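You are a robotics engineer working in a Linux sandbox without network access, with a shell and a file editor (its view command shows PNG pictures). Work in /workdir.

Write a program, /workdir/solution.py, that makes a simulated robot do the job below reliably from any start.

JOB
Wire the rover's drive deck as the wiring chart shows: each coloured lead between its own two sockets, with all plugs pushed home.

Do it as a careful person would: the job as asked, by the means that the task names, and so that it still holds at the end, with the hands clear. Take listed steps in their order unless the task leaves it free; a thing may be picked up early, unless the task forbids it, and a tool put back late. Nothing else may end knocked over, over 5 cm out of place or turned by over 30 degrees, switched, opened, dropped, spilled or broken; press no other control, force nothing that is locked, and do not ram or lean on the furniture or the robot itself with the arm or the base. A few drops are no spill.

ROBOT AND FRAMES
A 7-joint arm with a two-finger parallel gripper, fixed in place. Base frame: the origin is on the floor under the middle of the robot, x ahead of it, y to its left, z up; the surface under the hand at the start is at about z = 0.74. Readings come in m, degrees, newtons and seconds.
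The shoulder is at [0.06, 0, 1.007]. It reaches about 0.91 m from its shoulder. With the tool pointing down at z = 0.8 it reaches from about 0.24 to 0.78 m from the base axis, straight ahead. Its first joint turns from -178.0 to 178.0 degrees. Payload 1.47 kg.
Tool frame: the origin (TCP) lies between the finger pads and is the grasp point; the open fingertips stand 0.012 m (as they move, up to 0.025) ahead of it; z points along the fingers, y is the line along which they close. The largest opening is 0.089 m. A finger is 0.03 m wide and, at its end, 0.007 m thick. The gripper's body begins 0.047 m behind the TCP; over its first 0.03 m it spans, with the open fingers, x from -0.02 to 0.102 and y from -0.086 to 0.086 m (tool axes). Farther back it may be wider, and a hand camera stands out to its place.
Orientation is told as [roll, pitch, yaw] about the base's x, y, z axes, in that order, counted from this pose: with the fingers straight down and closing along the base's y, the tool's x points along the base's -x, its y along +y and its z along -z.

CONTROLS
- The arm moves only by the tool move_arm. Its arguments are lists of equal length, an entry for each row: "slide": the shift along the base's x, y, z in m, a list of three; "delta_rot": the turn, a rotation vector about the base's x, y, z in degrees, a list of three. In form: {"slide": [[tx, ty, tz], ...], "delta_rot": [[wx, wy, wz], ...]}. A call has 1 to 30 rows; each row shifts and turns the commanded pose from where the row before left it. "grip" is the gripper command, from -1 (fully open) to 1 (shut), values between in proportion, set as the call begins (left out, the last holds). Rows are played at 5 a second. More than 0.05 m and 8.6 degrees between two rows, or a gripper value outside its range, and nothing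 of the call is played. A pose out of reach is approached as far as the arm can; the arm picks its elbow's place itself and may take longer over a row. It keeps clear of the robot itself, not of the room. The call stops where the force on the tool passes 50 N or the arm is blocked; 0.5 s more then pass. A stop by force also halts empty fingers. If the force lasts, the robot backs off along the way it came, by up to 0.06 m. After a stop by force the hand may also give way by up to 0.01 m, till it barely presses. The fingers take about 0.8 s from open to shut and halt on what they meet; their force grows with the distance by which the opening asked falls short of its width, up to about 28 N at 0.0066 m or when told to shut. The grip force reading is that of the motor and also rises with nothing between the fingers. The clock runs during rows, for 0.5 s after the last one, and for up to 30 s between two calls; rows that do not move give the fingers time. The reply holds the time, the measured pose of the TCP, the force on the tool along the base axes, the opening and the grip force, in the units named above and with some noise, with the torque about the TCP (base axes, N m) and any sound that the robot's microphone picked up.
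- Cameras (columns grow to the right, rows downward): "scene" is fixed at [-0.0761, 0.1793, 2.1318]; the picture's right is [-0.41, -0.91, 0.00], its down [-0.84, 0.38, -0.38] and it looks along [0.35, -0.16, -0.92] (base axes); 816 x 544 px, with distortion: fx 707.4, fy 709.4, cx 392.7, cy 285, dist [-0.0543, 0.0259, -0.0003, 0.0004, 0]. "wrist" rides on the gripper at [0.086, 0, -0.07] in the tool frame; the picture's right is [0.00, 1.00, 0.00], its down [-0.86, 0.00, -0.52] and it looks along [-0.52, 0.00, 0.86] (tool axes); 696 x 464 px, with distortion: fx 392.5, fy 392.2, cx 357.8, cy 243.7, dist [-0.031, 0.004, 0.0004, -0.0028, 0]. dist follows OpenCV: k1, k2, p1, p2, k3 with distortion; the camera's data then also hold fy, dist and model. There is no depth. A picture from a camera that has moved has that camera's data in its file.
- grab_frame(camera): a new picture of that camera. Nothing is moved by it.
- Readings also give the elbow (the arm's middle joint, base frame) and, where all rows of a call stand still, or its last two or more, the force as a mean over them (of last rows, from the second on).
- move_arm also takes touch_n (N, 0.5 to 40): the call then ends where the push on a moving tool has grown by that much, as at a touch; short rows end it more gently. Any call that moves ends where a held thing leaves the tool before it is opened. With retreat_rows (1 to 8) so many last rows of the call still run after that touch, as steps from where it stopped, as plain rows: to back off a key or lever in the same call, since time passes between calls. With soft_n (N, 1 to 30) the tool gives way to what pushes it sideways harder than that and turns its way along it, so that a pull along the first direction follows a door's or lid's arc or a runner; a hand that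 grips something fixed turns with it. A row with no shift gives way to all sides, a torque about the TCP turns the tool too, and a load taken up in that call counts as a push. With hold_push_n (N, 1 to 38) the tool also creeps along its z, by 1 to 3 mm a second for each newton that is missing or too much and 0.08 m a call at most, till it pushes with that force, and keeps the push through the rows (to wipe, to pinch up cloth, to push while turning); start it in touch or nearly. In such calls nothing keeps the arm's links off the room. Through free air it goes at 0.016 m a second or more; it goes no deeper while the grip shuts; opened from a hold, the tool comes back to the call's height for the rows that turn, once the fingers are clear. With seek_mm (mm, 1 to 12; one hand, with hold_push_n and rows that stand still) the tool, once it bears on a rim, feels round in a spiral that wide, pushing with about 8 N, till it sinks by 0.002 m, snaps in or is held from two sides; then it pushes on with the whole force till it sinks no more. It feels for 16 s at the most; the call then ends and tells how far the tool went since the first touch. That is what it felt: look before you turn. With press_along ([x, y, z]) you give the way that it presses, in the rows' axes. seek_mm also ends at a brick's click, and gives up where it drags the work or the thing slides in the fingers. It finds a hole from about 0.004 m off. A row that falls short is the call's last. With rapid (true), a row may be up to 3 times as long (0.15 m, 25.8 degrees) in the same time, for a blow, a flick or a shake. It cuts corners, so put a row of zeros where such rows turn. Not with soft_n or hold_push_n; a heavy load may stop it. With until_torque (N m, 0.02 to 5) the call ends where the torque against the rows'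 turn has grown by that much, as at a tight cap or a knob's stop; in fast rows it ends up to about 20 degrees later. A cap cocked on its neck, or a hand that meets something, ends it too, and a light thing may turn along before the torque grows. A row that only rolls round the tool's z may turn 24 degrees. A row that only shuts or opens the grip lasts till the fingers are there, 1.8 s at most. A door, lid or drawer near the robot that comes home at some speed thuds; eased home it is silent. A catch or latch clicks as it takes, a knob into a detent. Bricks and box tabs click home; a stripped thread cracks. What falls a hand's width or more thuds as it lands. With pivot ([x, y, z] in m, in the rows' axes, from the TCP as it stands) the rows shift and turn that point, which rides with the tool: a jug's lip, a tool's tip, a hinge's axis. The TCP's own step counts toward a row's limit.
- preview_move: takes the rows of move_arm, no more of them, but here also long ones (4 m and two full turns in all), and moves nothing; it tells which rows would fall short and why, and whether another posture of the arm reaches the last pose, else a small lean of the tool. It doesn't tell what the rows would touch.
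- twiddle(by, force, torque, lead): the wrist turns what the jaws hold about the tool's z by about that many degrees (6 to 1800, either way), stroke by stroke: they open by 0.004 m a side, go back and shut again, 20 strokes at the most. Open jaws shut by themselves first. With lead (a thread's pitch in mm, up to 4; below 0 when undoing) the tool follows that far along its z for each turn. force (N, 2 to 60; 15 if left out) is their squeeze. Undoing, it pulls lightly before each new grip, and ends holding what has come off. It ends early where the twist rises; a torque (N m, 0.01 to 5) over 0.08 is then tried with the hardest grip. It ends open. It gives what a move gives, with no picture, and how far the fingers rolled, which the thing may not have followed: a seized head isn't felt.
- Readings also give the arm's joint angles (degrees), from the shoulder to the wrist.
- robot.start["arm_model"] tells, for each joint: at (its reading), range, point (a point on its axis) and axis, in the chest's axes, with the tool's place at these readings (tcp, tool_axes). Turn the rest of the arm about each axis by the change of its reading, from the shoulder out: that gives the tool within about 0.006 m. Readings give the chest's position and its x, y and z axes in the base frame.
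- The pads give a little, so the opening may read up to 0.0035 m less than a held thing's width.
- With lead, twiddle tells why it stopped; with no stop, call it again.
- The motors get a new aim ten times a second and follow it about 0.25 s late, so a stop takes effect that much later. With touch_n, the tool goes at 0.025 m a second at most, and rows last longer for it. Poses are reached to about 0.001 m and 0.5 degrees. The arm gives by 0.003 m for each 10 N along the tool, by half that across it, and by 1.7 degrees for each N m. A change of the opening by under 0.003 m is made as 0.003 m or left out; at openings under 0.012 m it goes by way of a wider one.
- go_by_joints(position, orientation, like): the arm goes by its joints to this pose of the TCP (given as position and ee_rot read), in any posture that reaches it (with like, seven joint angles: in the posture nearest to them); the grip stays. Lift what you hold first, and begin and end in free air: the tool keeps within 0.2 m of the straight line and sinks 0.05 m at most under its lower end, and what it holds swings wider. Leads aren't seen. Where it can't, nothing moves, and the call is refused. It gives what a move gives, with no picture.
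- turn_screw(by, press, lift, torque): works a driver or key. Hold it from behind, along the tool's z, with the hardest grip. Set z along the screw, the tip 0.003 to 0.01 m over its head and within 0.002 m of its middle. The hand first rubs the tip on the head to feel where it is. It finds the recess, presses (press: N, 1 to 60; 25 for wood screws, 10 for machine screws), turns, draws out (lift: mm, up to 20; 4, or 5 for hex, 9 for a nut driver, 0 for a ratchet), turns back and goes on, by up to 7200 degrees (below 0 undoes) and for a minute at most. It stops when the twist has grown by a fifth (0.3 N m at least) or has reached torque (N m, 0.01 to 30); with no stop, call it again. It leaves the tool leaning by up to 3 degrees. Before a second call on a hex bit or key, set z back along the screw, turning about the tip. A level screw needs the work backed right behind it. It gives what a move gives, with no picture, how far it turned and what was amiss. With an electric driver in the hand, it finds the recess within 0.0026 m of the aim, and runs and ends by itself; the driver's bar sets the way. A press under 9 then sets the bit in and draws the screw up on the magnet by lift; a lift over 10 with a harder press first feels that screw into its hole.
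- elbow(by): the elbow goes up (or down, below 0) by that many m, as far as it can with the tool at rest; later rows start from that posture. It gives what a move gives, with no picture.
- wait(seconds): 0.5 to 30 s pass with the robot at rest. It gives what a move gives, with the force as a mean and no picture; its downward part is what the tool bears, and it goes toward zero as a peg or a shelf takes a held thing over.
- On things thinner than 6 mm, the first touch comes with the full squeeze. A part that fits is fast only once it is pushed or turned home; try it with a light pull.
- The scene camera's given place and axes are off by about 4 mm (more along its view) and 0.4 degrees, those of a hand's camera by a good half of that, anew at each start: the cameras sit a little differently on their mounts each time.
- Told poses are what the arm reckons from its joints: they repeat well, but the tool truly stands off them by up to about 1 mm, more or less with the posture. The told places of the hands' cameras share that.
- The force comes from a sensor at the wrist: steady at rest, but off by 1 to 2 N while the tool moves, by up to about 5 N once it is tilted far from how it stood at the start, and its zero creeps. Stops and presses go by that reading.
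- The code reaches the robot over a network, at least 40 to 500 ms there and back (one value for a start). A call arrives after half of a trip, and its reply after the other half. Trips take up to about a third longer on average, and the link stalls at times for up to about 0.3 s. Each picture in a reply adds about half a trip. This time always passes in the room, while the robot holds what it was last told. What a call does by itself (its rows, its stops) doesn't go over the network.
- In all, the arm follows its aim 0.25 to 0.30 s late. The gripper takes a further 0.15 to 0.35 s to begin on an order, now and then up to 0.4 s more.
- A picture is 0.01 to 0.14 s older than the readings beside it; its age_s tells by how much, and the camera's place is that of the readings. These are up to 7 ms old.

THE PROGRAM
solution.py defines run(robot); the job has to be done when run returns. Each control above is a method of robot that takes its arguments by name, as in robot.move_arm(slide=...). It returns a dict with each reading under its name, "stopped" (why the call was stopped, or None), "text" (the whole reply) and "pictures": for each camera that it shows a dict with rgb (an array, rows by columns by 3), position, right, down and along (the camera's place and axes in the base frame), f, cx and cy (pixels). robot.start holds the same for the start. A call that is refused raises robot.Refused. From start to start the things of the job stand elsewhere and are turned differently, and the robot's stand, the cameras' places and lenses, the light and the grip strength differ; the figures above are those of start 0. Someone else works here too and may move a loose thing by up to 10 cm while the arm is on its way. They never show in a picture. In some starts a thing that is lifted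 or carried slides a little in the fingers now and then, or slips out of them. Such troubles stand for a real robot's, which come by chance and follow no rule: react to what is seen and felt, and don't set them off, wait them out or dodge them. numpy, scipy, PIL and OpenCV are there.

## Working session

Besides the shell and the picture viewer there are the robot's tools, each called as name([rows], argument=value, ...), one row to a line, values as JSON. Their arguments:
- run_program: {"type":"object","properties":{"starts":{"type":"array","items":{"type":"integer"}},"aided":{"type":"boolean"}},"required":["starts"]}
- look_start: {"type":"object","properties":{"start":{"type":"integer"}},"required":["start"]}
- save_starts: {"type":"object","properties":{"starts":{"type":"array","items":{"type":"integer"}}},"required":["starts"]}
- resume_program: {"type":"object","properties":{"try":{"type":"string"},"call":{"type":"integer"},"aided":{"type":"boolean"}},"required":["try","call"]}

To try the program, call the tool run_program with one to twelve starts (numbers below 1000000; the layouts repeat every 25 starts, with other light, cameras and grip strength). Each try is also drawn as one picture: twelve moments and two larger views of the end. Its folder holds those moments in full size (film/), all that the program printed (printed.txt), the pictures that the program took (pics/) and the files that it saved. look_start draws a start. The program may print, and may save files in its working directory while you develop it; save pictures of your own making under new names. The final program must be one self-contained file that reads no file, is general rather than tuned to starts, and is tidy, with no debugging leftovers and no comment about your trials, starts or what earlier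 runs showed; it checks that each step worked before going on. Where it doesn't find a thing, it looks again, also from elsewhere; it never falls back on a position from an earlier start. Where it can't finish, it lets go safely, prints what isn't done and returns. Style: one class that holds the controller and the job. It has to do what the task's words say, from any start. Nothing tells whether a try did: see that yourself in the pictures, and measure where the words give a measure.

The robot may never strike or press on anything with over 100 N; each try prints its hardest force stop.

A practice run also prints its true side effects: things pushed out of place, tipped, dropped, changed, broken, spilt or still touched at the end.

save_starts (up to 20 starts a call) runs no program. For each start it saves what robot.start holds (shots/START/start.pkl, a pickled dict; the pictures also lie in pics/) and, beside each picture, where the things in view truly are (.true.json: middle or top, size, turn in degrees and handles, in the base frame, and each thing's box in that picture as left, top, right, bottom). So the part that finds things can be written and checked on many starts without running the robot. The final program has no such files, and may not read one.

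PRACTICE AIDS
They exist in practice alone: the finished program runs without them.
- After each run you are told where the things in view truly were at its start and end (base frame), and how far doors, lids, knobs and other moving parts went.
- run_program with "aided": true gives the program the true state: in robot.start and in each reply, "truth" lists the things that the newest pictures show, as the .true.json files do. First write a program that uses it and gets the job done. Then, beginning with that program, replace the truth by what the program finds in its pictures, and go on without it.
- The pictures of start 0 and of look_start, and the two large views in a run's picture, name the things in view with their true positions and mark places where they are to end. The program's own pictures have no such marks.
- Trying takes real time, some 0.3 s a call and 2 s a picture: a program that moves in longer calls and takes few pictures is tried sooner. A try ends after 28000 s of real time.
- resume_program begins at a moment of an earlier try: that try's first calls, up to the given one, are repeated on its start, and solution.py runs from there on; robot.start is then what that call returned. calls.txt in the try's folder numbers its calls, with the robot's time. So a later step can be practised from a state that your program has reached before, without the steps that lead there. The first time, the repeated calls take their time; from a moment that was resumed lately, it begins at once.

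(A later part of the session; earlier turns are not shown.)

View /workdir/v/a.png

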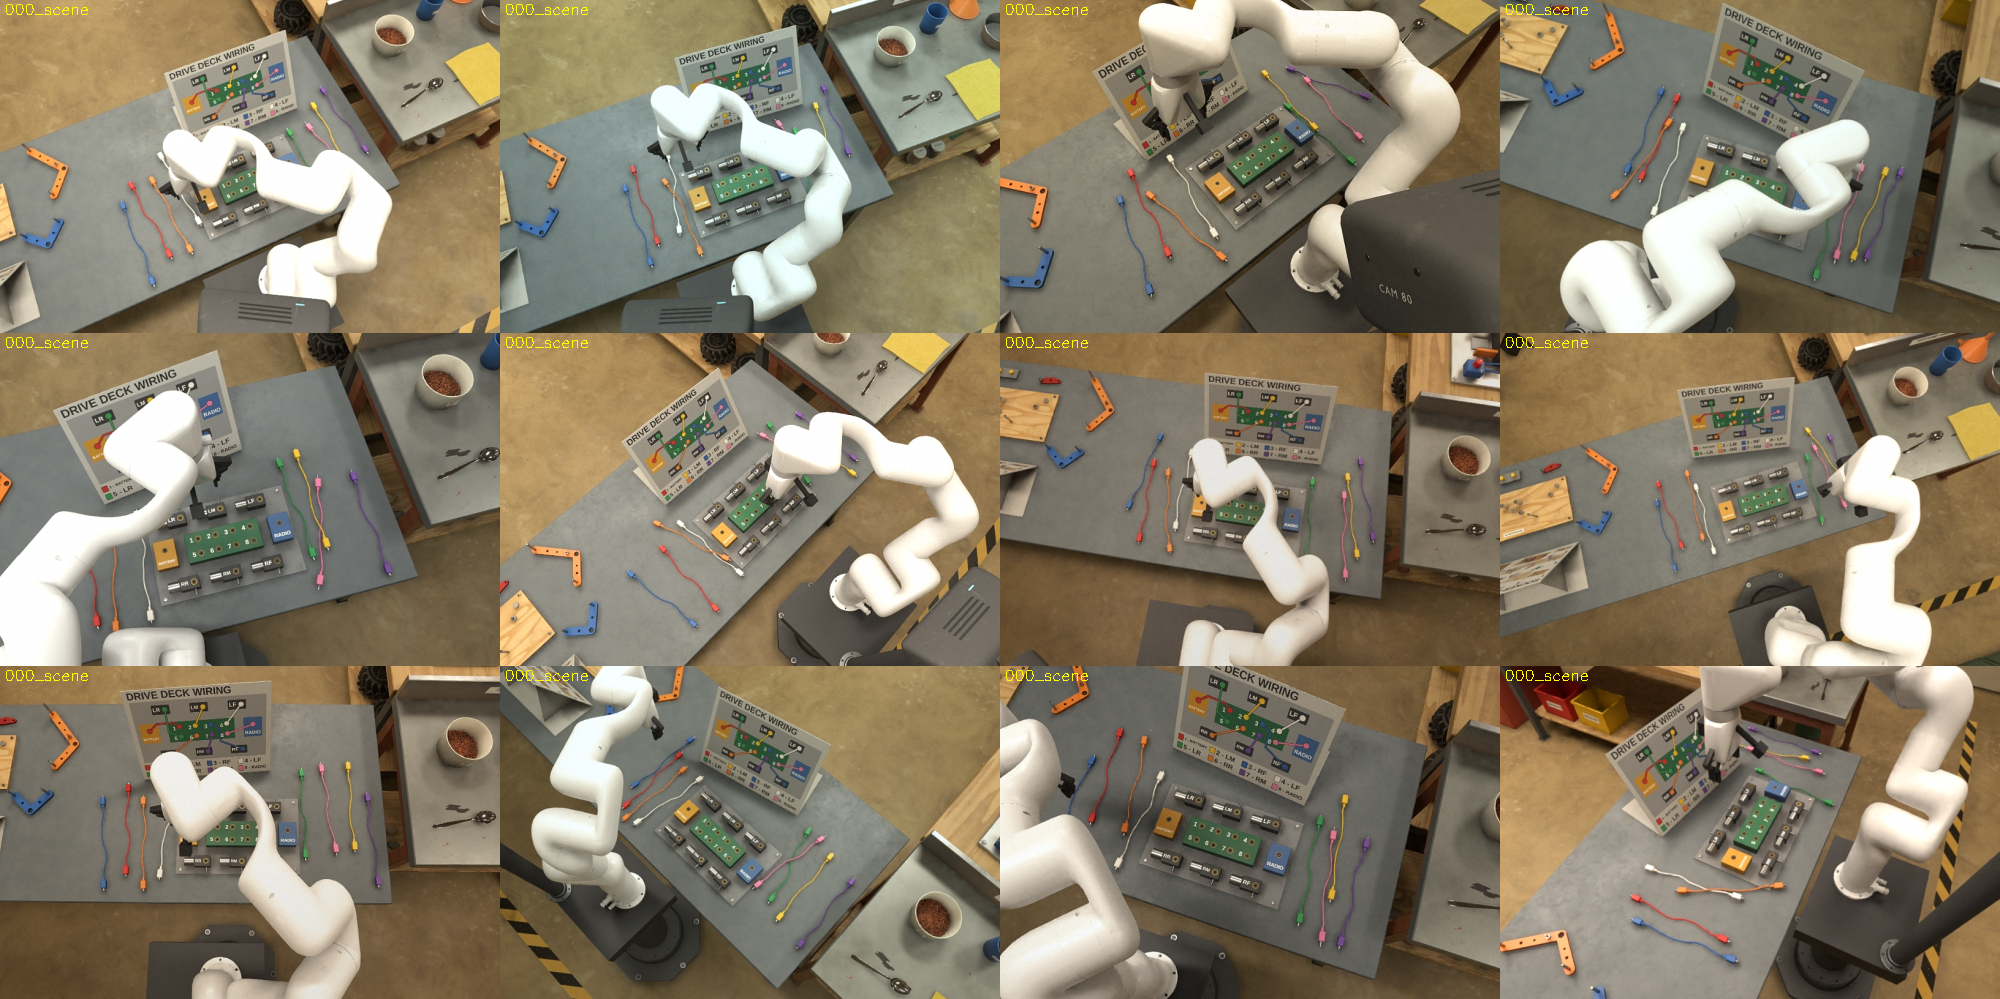

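View /workdir/v/b.png

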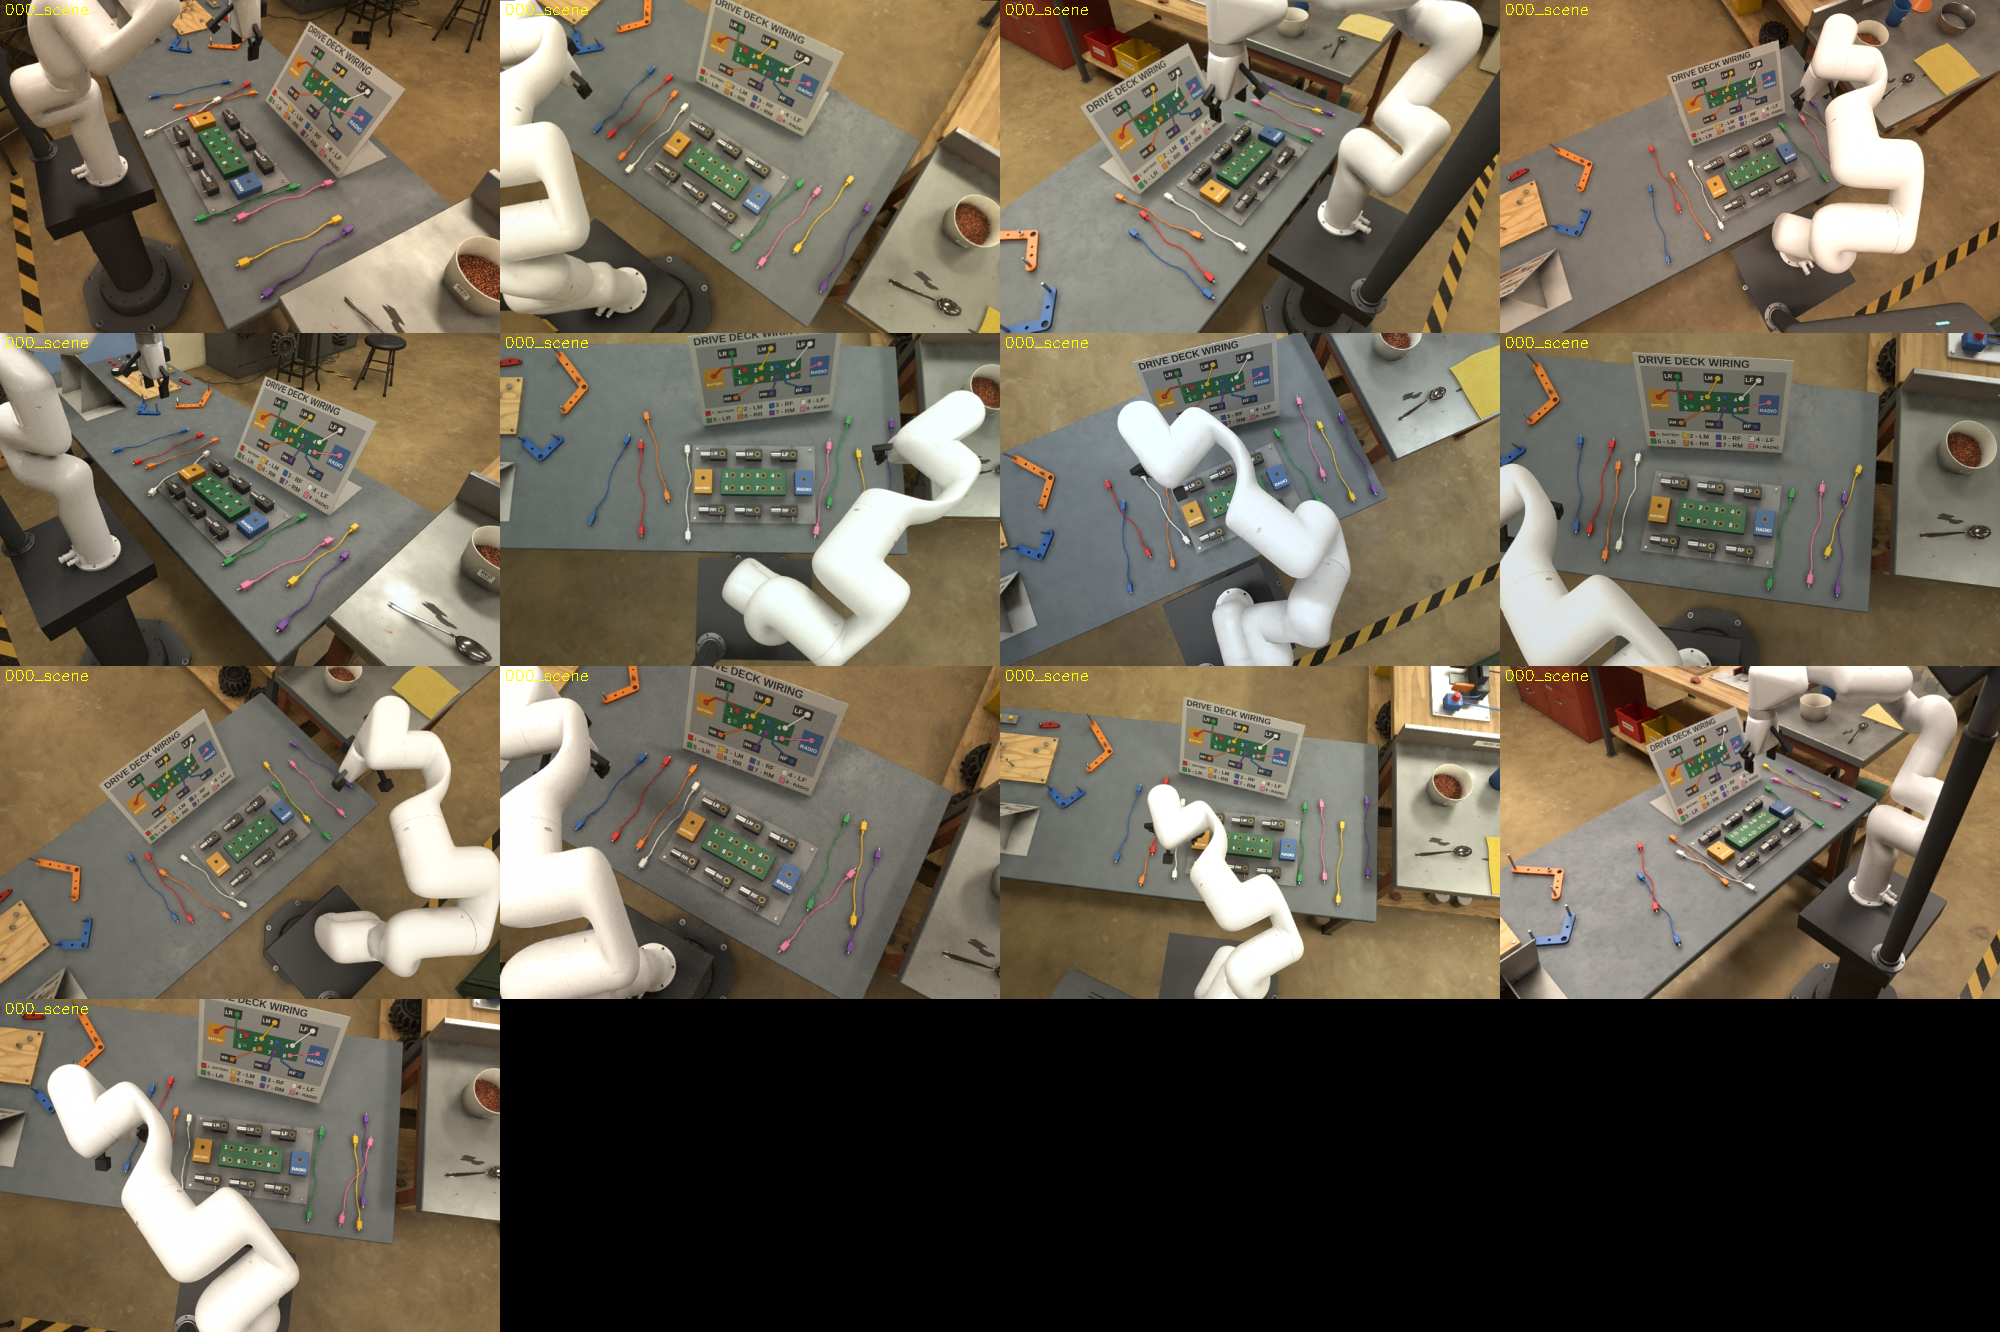

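```bash
cd /workdir && wc -l src/*.py && cat src/a_geo.py
```

```text
  244 src/a_geo.py
  226 src/b_see.py
  299 src/c_arm.py
  444 src/d_job.py
   92 src/e_run.py
 1305 total
"""Wires the rover's drive deck after the chart that stands behind it.

The hand camera finds the deck, reads the chart and finds each plug. First one plug of each lead is taken off
the table, with the hand leaning back, and trailed to the hub, so that the other is left lying beside the deck;
then those go to their own sockets. A plug's pin is felt into the socket and pushed until it snaps. Where the
hand has no room to bring the pin upright, the plug is swivelled in the socket between the eased fingers.
"""
import contextlib
import itertools
from types import SimpleNamespace

import cv2
import numpy as np
from scipy.optimize import least_squares, linear_sum_assignment, minimize
from scipy.spatial.transform import Rotation

UP = np.array([0.0, 0.0, 1.0])
STILL = np.zeros(3)

# The deck, about the middle of the hub's top: x towards the chart, y towards the battery.
HUB = {'1': (.020, .0645), '2': (.020, .0175), '3': (.020, -.0295), '4': (.020, -.0765),
       '5': (-.020, .0645), '6': (-.020, .0175), '7': (-.020, -.0295), '8': (-.020, -.0765)}
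MOTORS = {'LR': (.088, .0985), 'LM': (.088, -.0115), 'LF': (.088, -.1215),
          'RR': (-.088, .0985), 'RM': (-.088, -.0115), 'RF': (-.088, -.1215)}
OUTER = {'BATTERY': (.010, .1555), 'RADIO': (.010, -.1545), **MOTORS}
SOCKETS = {**HUB, **OUTER}
DECK_HEIGHT = .0325
PLATE, BOLT = (.125, .195, .004), (.110, .180, .008)
# Its blocks: x from and to, y from and to, and the lead colours that a block may be taken for.
BLOCKS = [(-.039, .039, -.099, .099, ('green',)), (-.038, .038, .127, .183, ('orange', 'yellow')),
          (-.038, .038, -.183, -.127, ('blue',))]
BLOCKS += [(x - .016, x + .016, y - .014, y + .068, ()) for x, y in MOTORS.values()]

# The chart: half its width, its length up the slope, its lean, its stand's depth, and how it draws the deck.
CHART = SimpleNamespace(half=.21, length=.30, lean=30.0, foot=.16, middle=.1675, squeeze=.84)

# The leads: hue from and to, and the usual saturation, with the table taken as neutral.
COLOURS = {'red': (-7, 13, .66), 'orange': (15, 38, .66), 'yellow': (40, 72, .62), 'green': (100, 165, .48),
           'blue': (200, 242, .52), 'purple': (252, 305, .47), 'pink': (315, 352, .40), 'white': None}

# A plug, about the middle of its body and along its pin.
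PINS = {colour: (.0275, .0015) if colour == 'pink' else (.024, .0025) for colour in COLOURS}  # its tip, its radius
BODY = np.array([np.multiply(side, np.array([.0095, .0055, .0055]) + .0025 * np.array(way) / np.linalg.norm(way))
                 for side in itertools.product((-1, 1), repeat=3)
                 for way in itertools.product((0, 1), repeat=3) if any(way)])
SLEEVE, STUB = (np.array([(x, r * np.cos(a), r * np.sin(a)) for x, r in ends for a in np.arange(8) * np.pi / 4])
                for ends in (((-.011, .0045), (-.022, .0031)), ((-.020, .0021), (-.029, .0021))))

BLEED = .6  # pixels by which a colour spreads past its edge

# The hand, in the tool frame.
LENS = np.array([.086, 0.0, -.070])
LENS_TILT = 31.0
FINGERTIP = .0245
HEEL = -.015
SHOULDER = np.array([.06, 0.0, 1.007])
# Balls that take up the fingers, then the rest of the hand and the wrist with a margin: x, y, z, radius.
FINGER_BALLS = np.array([(x, side * y, z, r) for side in (-1, 1) for y, z, r in ((.016, .0205, .004), (.021, 0, .008))
                         for x in (-.015 + r, 0, .015 - r)])
HAND_BALLS = np.array([(x, side * y, z, r) for side in (-1, 1) for x, y, z, r in
                       ((0, .035, -.03, .022), (0, .04, -.06, .026), (.045, .015, -.068, .022),
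                        (.086, .012, -.068, .022), (.086, .035, -.068, .022))]
                      + [(0, 0, z, .053) for z in (-.11, -.15, -.19, -.23, -.26)])
WRIST = SimpleNamespace(behind=.247, aside=.076, radius=.065, nearest=.21, farthest=.635, swing=168)
WIDEST, AJAR = .0889, .026
LEVER = (.0285, .010)  # where a plug swivels in eased fingers: behind its tip, and towards the camera
PROUD = .015  # how far the middle of a seated plug's body stands over its socket
HOVER, OVER_LEADS, OVER_ARCHES = .045, .125, .16  # heights over the deck
SPAN = .22  # how far from its socket a lead's free end comes to lie
SLANT = 4  # the lean with which a pin is set in, since the push tips the hand the other way
STEEPEST = 68  # the largest angle between pin and fingers with which a plug can be set in


def turn(vector):
    """The matrix of a rotation vector in degrees."""
    return Rotation.from_rotvec(vector, degrees=True).as_matrix()


def wrap(angle):
    return (angle + 180) % 360 - 180


def heading(angle):
    return np.array([np.cos(np.radians(angle)), np.sin(np.radians(angle)), 0.0])


def bearing(vector):
    return np.degrees(np.arctan2(vector[1], vector[0]))


def unit(vector):
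    return vector / (np.linalg.norm(vector, axis=-1, keepdims=True) + 1e-12)


def ramp(value, low, high):
    return np.clip((value - low) / (high - low), 0, 1)


def tool_axes(yaw, tilt):
    """The tool frame with the camera's side towards yaw and the fingers swung that way by tilt."""
    return turn([0, 0, yaw]) @ turn([0, -tilt, 0]) @ np.diag([1.0, -1.0, -1.0])


def tool_angles(axes):
    """The yaw and tilt of a tool frame."""
    return np.degrees([np.arctan2(axes[0, 1], -axes[1, 1]), np.arctan2(axes[2, 0], -axes[2, 2])])


def in_tool(angle):
    """The way that lies by an angle from the tool's z towards its x."""
    return np.array([np.sin(np.radians(angle)), 0.0, np.cos(np.radians(angle))])


def grip_for(opening):
    return float(np.clip(1 - 2 * opening / WIDEST, -1, 1))


def raised(pose, height):
    return (pose[0] + height * UP, *pose[1:])


def at_height(pose, z):
    return (np.array([*pose[0][:2], z]), *pose[1:])


def spare_reach(place, yaw, tilt):
    """How far a pose lies within what the arm and its last joint can reach; below zero outside it."""
    way = tool_axes(yaw, tilt)[:, 2]
    back = place - WRIST.behind * way - SHOULDER
    wrist = back - WRIST.aside * unit(back - (back @ way) * way)
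    return min(WRIST.farthest - np.linalg.norm(wrist), np.linalg.norm(back[:2]) - WRIST.nearest,
               (WRIST.swing + 1 - abs(wrap(yaw - bearing(place - SHOULDER)))) / 100)


def drawn_in(place, yaw, tilt):
    """A pose shifted to or from the robot as far as it takes to be well within reach."""
    out = heading(bearing(place - SHOULDER))
    shifts = sorted(np.arange(-.3, .15, .01), key=abs)
    return place + out * next((s for s in shifts if spare_reach(place + s * out, yaw, tilt) > .009), 0), yaw, tilt


def fan(name):
    """The bearing on the deck in which the cord from a socket leaves room for those beside it."""
    x, y = SOCKETS[name]
    return np.sign(y) * (90 - np.sign(x) * (10 if abs(y) > .05 else 22))


def pivot_of(hold):
    """The point, in the tool frame, about which a held plug swivels."""
    return hold.tip - LEVER[0] * in_tool(hold.angle) + LEVER[1] * in_tool(hold.angle + 90)


def travel_for(lean):
    """How far the fingers have to move on to bring a leaning plug upright on its tip."""
    return LEVER[0] * np.sin(np.radians(lean)) + LEVER[1] * (1 - np.cos(np.radians(lean)))


def swivelled(hold, by):
    """A hold (the tip in the tool frame, the pin's angle from the tool's z) after the plug has swivelled."""
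    pivot = pivot_of(hold)
    return SimpleNamespace(**{**vars(hold), 'tip': pivot + turn([0, -by, 0]) @ (hold.tip - pivot), 'angle': hold.angle - by})


def box_distance(points, low, high):
    beyond = np.maximum(np.subtract(low, points), np.subtract(points, high))
    return np.linalg.norm(np.maximum(beyond, 0), axis=-1) + np.minimum(beyond.max(-1), 0)


def segment_distance(points, start, end):
    """The level distance of points from a line between two places."""
    offset, line = (points - start)[..., :2], (end - start)[:2]
    return np.linalg.norm(offset - np.clip(offset @ line / (line @ line), 0, 1)[..., None] * line, axis=-1)


def plug_axes(plug):
    """A plug's frame; a plug is x, y, z of its body, the pin's bearing, its dip and its roll."""
    return Rotation.from_euler('ZYX', plug[3:6].T, degrees=True).as_matrix()


def corners(*spans):
    return np.array(list(itertools.product(*spans)))


def remounted(shot, mount):
    """The shot with its camera shifted (mm) and turned (degrees) in its own axes."""
    return SimpleNamespace(**{**vars(shot), 'place': shot.place + shot.axes @ mount[:3] / 1000,
                              'axes': shot.axes @ turn(mount[3:])})


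def project(shot, points):
    """Pixels of points; those far outside the view land far outside the picture."""
    local = (np.asarray(points) - shot.place) @ shot.axes
    depth = np.maximum(local[..., 2], 1e-3)
    x, y = np.clip(local[..., 0] / depth, -1.6, 1.6), np.clip(local[..., 1] / depth, -1.6, 1.6)
    k1, k2, p1, p2, k3 = shot.dist
    r = x * x + y * y
    gain = 1 + r * (k1 + r * (k2 + r * k3))
    lens = shot.lens
    return np.stack([lens[0, 0] * (x * gain + 2 * p1 * x * y + p2 * (r + 2 * x * x)) + lens[0, 2],
                     lens[1, 1] * (y * gain + 2 * p2 * x * y + p1 * (r + 2 * y * y)) + lens[1, 2]], -1)


def rays(shot, pixels):
    pixels = np.asarray(pixels, float)
    flat = cv2.undistortPoints(pixels.reshape(-1, 1, 2), shot.lens, shot.dist).reshape(pixels.shape)
    return unit(np.concatenate([flat, np.ones(flat.shape[:-1] + (1,))], -1) @ shot.axes.T)


def on_level(shot, pixels, z):
    way = rays(shot, pixels)
    return shot.place + way * ((z - shot.place[2]) / np.minimum(way[..., 2], -1e-3))[..., None]


def sample(shot, image, points, outside=0):
    """The values of an image of this shot at a two-dimensional array of points in the room."""
    at = project(shot, points).astype(np.float32)
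    return cv2.remap(image, at[..., 0], at[..., 1], cv2.INTER_LINEAR, borderValue=(outside,) * 3)


def level_grid(centre, half_x, half_y, step):
    x, y = np.meshgrid(np.arange(-half_x, half_x + step / 2, step), np.arange(-half_y, half_y + step / 2, step),
                       indexing='ij')
    return np.stack([x, y, 0 * x], -1) + centre


def ring_centre(shot, guess, reach):
    """The middle of the most round pattern within reach of a guessed socket, and how marked it is."""
    step, rim = .0004, .0095
    grid = level_grid(guess, reach + rim, reach + rim, step)
    if sample(shot, shot.clear, grid).min() < .99:
        return None, 0.0
    patch = np.sqrt(sample(shot, shot.rgb, grid))
    n = int(round(rim / step))
    radius = np.hypot(*np.mgrid[-n:n + 1, -n:n + 1])
    means = []
    for r in np.arange(4, n, 1.5):
        band = np.maximum(0, 1 - np.abs(radius - r) / 1.5).astype(np.float32)
        means.append(cv2.filter2D(patch, -1, band / band.sum())[n:-n, n:-n])
    score = (np.diff(means, axis=0) ** 2).sum((0, 3))
    i, j = np.unravel_index(score.argmax(), score.shape)
    if not (0 < i < score.shape[0] - 1 and 0 < j < score.shape[1] - 1):
        return None, 0.0
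    shift = [(a - c) / (2 * (a - 2 * b + c)) for a, b, c in (score[i - 1:i + 2, j], score[i, j - 1:j + 2])]
    return grid[i + n, j + n] + step * np.array(shift + [0]), float(score[i, j])
```

```bash
cd /workdir && cat src/c_arm.py
```

```text
class Trouble(Exception):
    """A step did not work; what it was."""


class Wiring:
    """The controller and the job. A pose is the place of the TCP, its yaw and its tilt."""

    def __init__(self, robot):
        self.robot = robot
        self.heard = {'snap': 0, 'pop': 0}
        self.note(robot.start)
        self.mount = np.zeros(6)
        self.white = None
        self.deck, self.skew = np.array([.46, -.05, .74 + DECK_HEIGHT]), 0.0
        self.found_deck = False
        self.chart = None
        self.plan = {}
        self.seated = {}
        self.seats = {}
        self.expected = {}
        self.laid = {}
        self.misses = dict.fromkeys(COLOURS, 0)
        self.pops = 0
        self.views = {}
        self.tried = {name: [] for name in SOCKETS}
        self.missed = []
        self.troubles = {colour: [] for colour in COLOURS}
        self.held = None

    # Moving

    def listen(self, reply):
        for sound in self.heard:
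            self.heard[sound] += any(line.startswith('heard') and sound in line for line in reply['text'].splitlines())
        return reply

    def note(self, reply):
        self.state = self.listen(reply)
        self.tcp = np.array(reply['position'])
        self.axes = Rotation.from_euler('xyz', reply['ee_rot'], degrees=True).as_matrix() @ tool_axes(180, 0)
        self.force = np.array(reply['force'])

    @property
    def pose(self):
        return (self.tcp, *tool_angles(self.axes))

    @property
    def tip(self):
        return self.tcp + self.axes @ self.held.tip

    @property
    def clicks(self):
        """How many more plugs were heard to go in than to come out."""
        return self.heard['snap'] - self.heard['pop']

    def play(self, slides, turns=None, **options):
        """Plays rows, and tells whether they ran to their end."""
        slides = np.array(slides, float)
        turns = 0 * slides if turns is None else np.array(turns, float)
        for first in range(0, len(slides), 30):
            self.note(self.robot.move_arm(slide=slides[first:first + 30].tolist(),
                                          delta_rot=turns[first:first + 30].tolist(), **options))
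            if self.held and self.state['opening'] < .011:
                self.held = None
                raise Trouble('the plug slipped out of the fingers')
            if self.state['stopped']:
                return False
        return True

    def spread(self, opening):
        self.play([STILL], grip=grip_for(opening))

    def path(self, goals, step=.045, angle=8.0):
        """Close poses from here through the goals; the yaw goes the way round that the last joint allows."""
        place, yaw, tilt = self.pose
        wound = bearing(place - SHOULDER) - self.state['joint angles'][6]
        if abs(wrap(yaw - bearing(place - SHOULDER))) < 150:
            wound = bearing(place - SHOULDER)
        poses = [np.array([*place, wound + wrap(yaw - wound), tilt])]
        for place, yaw, tilt in goals:
            ahead = bearing(place - SHOULDER)
            start, last = poses[-1], poses[-1][3] + wrap(yaw - poses[-1][3])
            change = np.array([*place, last if abs(last - ahead) < 185 else ahead + wrap(yaw - ahead), tilt]) - start
            count = int(np.ceil(max(np.linalg.norm(change[:3]) / step, np.hypot(*change[3:]) / angle, 1)))
            poses += [start + change * (i + 1) / count for i in range(count)]
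        return [(pose[:3], pose[3], pose[4]) for pose in poses[1:]]

    def rows(self, poses):
        frames = [self.axes] + [tool_axes(yaw, tilt) for _, yaw, tilt in poses]
        turns = [Rotation.from_matrix(new @ old.T).as_rotvec(degrees=True) for old, new in zip(frames, frames[1:])]
        return np.diff([self.tcp] + [pose[0] for pose in poses], axis=0), np.array(turns)

    def passable(self, goals, skip=None):
        """Whether the arm can take the hand through some poses, without its meeting anything fixed."""
        if any(spare_reach(*pose) < 0 for pose in goals):
            return False
        if any(self.clearance(*pose, skip) < 0 for pose in self.path(goals, .06, 15)[1:]):
            return False
        ways = (self.path(goals, .15 * coarse, 20 * coarse) for coarse in (1, 1.5, 2, 4))
        slides, turns = self.rows(next(poses for poses in ways if len(poses) <= 30))
        try:
            return 'fall short' not in self.listen(self.robot.preview_move(slide=slides.tolist(), delta_rot=turns.tolist()))['text']
        except self.robot.Refused:
            return False

    def move(self, *goals, step=.045, **options):
        """Goes through some poses, and tells how far it ended from the last."""
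        slides, turns = self.rows(self.path(goals, step))
        self.play([*slides, STILL], [*turns, STILL], **options)
        return np.linalg.norm(self.tcp - goals[-1][0])

    def fly(self, *goals, **options):
        if self.move(*goals, **options) > .012:
            self.play([STILL] * 8, soft_n=3)
            raise Trouble('the hand did not get where it was going')

    def disentangle(self):
        """Takes the hand gently up, swinging empty fingers out from under the cord; where one catches, in other ways."""
        start = place, yaw, tilt = self.pose
        ways = [(.07, 0, 10), (0, 0, tilt), (-.05, 0, tilt), (.05, .06, 10), (.05, -.06, 10), (.12, 0, 30)]
        for ahead, aside, lean in ways[bool(self.held):]:
            shift, lean = ahead * heading(yaw) + aside * heading(yaw + 90), max(lean, tilt)
            goals = [drawn_in(place + .7 * shift + .04 * UP, yaw, (tilt + lean) / 2),
                     drawn_in(*at_height((place + shift, yaw, lean), self.deck[2] + OVER_ARCHES))]
            if min(self.clearance(*pose) for pose in goals) > 0:
                self.move(*goals, touch_n=4)
                if not self.state['stopped']:
                    return
                self.move(start, touch_n=8)
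        self.move(drawn_in(*at_height(start, self.deck[2] + .24)), touch_n=40)
        if self.state['stopped']:
            self.move(start, step=.01)
            raise Trouble('a cord has caught on the hand')

    def rise(self):
        """Takes the hand straight up, and then as near the robot as it takes to get high over everything."""
        if self.arches() and self.tcp[2] < self.deck[2] + OVER_ARCHES - .01 and self.beside_plate(self.tcp) < .05:
            self.disentangle()
        place, yaw, tilt = self.pose
        if place[2] < self.deck[2] + .2:
            self.move(drawn_in(*at_height(self.pose, max(place[2], self.deck[2] + .14))),
                      drawn_in(*at_height((place, yaw, np.clip(tilt, -15, 30)), self.deck[2] + .24)))

    def route(self, goal, *then, skip=None):
        """A clear way over the deck and its leads to a pose, such that the poses after it are in reach, or None."""
        place, yaw, tilt = self.pose
        most = 20 if abs(self.path([goal])[-1][1] - self.path([self.pose])[0][1]) > 60 else 90
        for height in self.deck[2] + np.array([.18, .25, .32]):
            goals = [drawn_in(*at_height((place, yaw, min(tilt, most)), max(height, min(place[2], self.deck[2] + .32)))),
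                     drawn_in(*at_height((*goal[:2], min(goal[2], most)), max(height, goal[0][2]))), goal]
            if self.passable(goals + list(then), skip):
                return goals
        return None

    def unwind(self, pose):
        """Takes the empty hand to a high pose, with the arm in its plain posture."""
        place, yaw, tilt = pose
        self.rise()
        ahead = bearing(place - SHOULDER)
        angles = Rotation.from_matrix(tool_axes(yaw, tilt) @ tool_axes(180, 0).T).as_euler('xyz', degrees=True)
        try:
            self.note(self.robot.go_by_joints(position=place.tolist(), orientation=angles.tolist(),
                                              like=[ahead, 0, 0, 105, 0, 75, wrap(ahead - yaw)]))
        except self.robot.Refused:
            self.move(pose)

    # The room

    @property
    def table(self):
        return self.deck[2] - DECK_HEIGHT

    def on_deck(self, points):
        return self.deck + np.asarray(points) @ turn([0, 0, self.skew]).T

    def socket(self, name):
        return self.on_deck((*SOCKETS[name], 0))

    def beside_plate(self, point):
        """How far a point lies outside the deck's outline."""
        return box_distance(((point - self.deck) @ turn([0, 0, self.skew]))[:2], np.negative(PLATE[:2]), PLATE[:2])

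    def arches(self):
        """The ends of the leads that are done."""
        return [[self.socket(name) for name in ends] for ends in self.plan.values() if all(name in self.seated for name in ends)]

    def room(self, points, skip=None):
        """How far points are from the deck, the plugs in it and the chart."""
        local = (points - self.deck) @ turn([0, 0, self.skew])
        boxes = [((-PLATE[0], -PLATE[1], -1), (*PLATE[:2], PLATE[2] - DECK_HEIGHT))]
        boxes += [((x - .005, y - .005, -1), (x + .005, y + .005, BOLT[2] - DECK_HEIGHT))
                  for x, y in corners((-1, 1), (-1, 1)) * BOLT[:2]]
        boxes += [((x0, y0, -1), (x1, y1, 0)) for x0, x1, y0, y1, _ in BLOCKS]
        boxes += [((x - .009, y - .009, 0), (x + .009, y + .009, .042))
                  for x, y in (SOCKETS[name] for name in self.seated if name != skip)]
        low, high = np.array(boxes).transpose(1, 0, 2)
        distance = box_distance(local[:, None], low, high).min(1)
        if self.chart is not None:
            x, y, z = ((points - self.chart[:3]) @ turn([0, 0, self.chart[3]])).T
            lean = np.radians(CHART.lean)
            beyond = np.array([np.maximum(z * np.sin(lean) - x * np.cos(lean), x - CHART.foot),
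                               np.abs(y) - CHART.half, z - CHART.length * np.cos(lean)])
            distance = np.minimum(distance, np.linalg.norm(np.maximum(beyond, 0), axis=0) - .008)
        return distance

    def clearance(self, place, yaw, tilt, skip=None):
        """The least gap between the hand or wrist and the fixed things; the fingers may come to the table."""
        axes = tool_axes(yaw, tilt)
        aside = unit(np.cross(heading(bearing(place - SHOULDER) + 90), axes[:, 2]))
        balls = np.vstack([FINGER_BALLS, HAND_BALLS])
        centres = np.vstack([place + balls[:, :3] @ axes.T, place - WRIST.behind * axes[:, 2] + WRIST.aside * aside])
        radii = np.append(balls[:, 3], WRIST.radius)
        over_table = (centres[:, 2] - radii - self.table)[len(FINGER_BALLS):]
        return min((self.room(centres, skip) - radii).min(), over_table.min())

    # Looking

    def look(self):
        picture = self.listen(self.robot.grab_frame(camera='wrist'))['pictures']['wrist']
        left, _, right = np.linalg.svd(np.transpose([picture[name] for name in ('right', 'down', 'along')]))
        shot = SimpleNamespace(place=np.array(picture['position']), axes=left @ right, maps={},
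                               lens=np.array([[picture['f'], 0, picture['cx']], [0, picture['fy'], picture['cy']], [0, 0, 1.0]]),
                               dist=np.array(picture['dist'], float), rgb=picture['rgb'].astype(np.float32) / 255)
        shot = remounted(shot, self.mount)
        shot.clear = 1 - cover(shot, [self.tcp + solid @ self.axes.T for solid in finger_solids(self.state['opening'])])
        shot.range = (shot.place[2] - self.table) / max(-shot.axes[2, 2], .5)
        if not self.found_deck:
            self.white = table_white(shot)
        develop(shot, self.white)
        self.mask_mimics(shot)
        return shot

    def mask_mimics(self, shot):
        """Marks, for each colour, the known things that could be taken for a loose plug of it."""
        chart = []
        if self.chart is not None:
            face = chart_points(self.chart, *corners((-CHART.half - .006, CHART.half + .006), (0, CHART.length + .005)).T)
            chart = [np.vstack([face, face[::2] + CHART.foot * heading(self.chart[3])])]
        shot.mimics = {}
        for colour in COLOURS:
            blocks = [self.on_deck(corners((x0 - .002, x1 + .002), (y0 - .002, y1 + .002), (-.028, .001)))
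                      for x0, x1, y0, y1, like in BLOCKS if colour in like or colour == 'white']
            plugs = [self.socket(name) + corners((-.013, .013), (-.013, .013), (0, .05))
                     for name, own in self.seated.items() if own == colour]
            shot.mimics[colour] = cover(shot, chart + blocks + plugs)

    def viewpoint(self, target, distance, yaw, tilt, above=6):
        """The pose that shows a target from a distance, some degrees above the middle of the picture."""
        lens = target - distance * tool_axes(yaw, tilt + above) @ in_tool(-LENS_TILT)
        return lens - tool_axes(yaw, tilt) @ LENS, yaw, tilt

    def find_deck(self):
        """Finds the green hub from high up."""
        for x, y in ((.42, -.04), (.36, .12), (.36, -.2), (.5, -.04)):
            self.unwind((np.array([x, y, self.table + .34]), 0, 28))
            shot = self.look()
            grid = level_grid(np.array([x + .04, y, self.deck[2]]), .2, .3, .002)
            score = cv2.blur(sample(shot, likeness(shot, 'green'), grid), (99, 39), borderType=cv2.BORDER_CONSTANT)
            if score.max() > .4:
                self.deck, self.found_deck = grid[np.unravel_index(score.argmax(), score.shape)], True
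                return shot
        raise Trouble('the deck was not found')

    def read_chart(self):
        for across, distance in ((0, .46), (.08, .42), (-.08, .42), (0, .52)):
            self.fly(self.viewpoint(self.deck + (.24, across, .09), distance, 0, 50, above=8))
            shot = self.look()
            pose, match = find_chart(shot, np.array([self.deck[0] + .19, self.deck[1], self.table]))
            if match > .35:
                self.chart = pose
                inner, outer = read_dots(shot, pose, HUB), read_dots(shot, pose, OUTER)
                if inner and outer:
                    self.plan = {colour: (inner[colour], outer[colour]) for colour in COLOURS}
                    return
        raise Trouble('the chart could not be read')

    def gauge_deck(self):
        """Finds the deck's exact pose and how the camera sits on its mount, from the sockets seen from all round."""
        sightings = []
        for distance, yaw, tilt in ((.30, 50, 40), (.28, 100, 5), (.26, 0, 25), (.28, -100, 5), (.30, -50, 40)):
            self.fly(self.viewpoint(self.deck, distance, yaw, tilt))
            shot = self.look()
            rings = [(place, ring_centre(shot, self.socket(name), .008)[0]) for name, place in SOCKETS.items()]
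            rings = [((*place, 0), project(shot, ring)) for place, ring in rings if ring is not None]
            if rings:
                sightings.append((shot, *map(np.array, zip(*rings))))

        def misfit(trial):
            errors = [project(remounted(shot, trial[4:]), self.deck + trial[:3] / 1000 + places @ turn([0, 0, trial[3]]).T)
                      - pixels for shot, places, pixels in sightings]
            return np.concatenate([np.vstack(errors).ravel(), trial[4:7] / 10, trial[7:]])

        fit = least_squares(misfit, np.zeros(10), loss='cauchy', f_scale=.5) if sightings else None
        if fit is None or (np.abs(fit.fun) < 1).sum() < 50:
            raise Trouble('the sockets were not found')
        self.deck, self.skew, self.mount = self.deck + fit.x[:3] / 1000, fit.x[3], fit.x[4:]
        self.chart[2] = self.table
```

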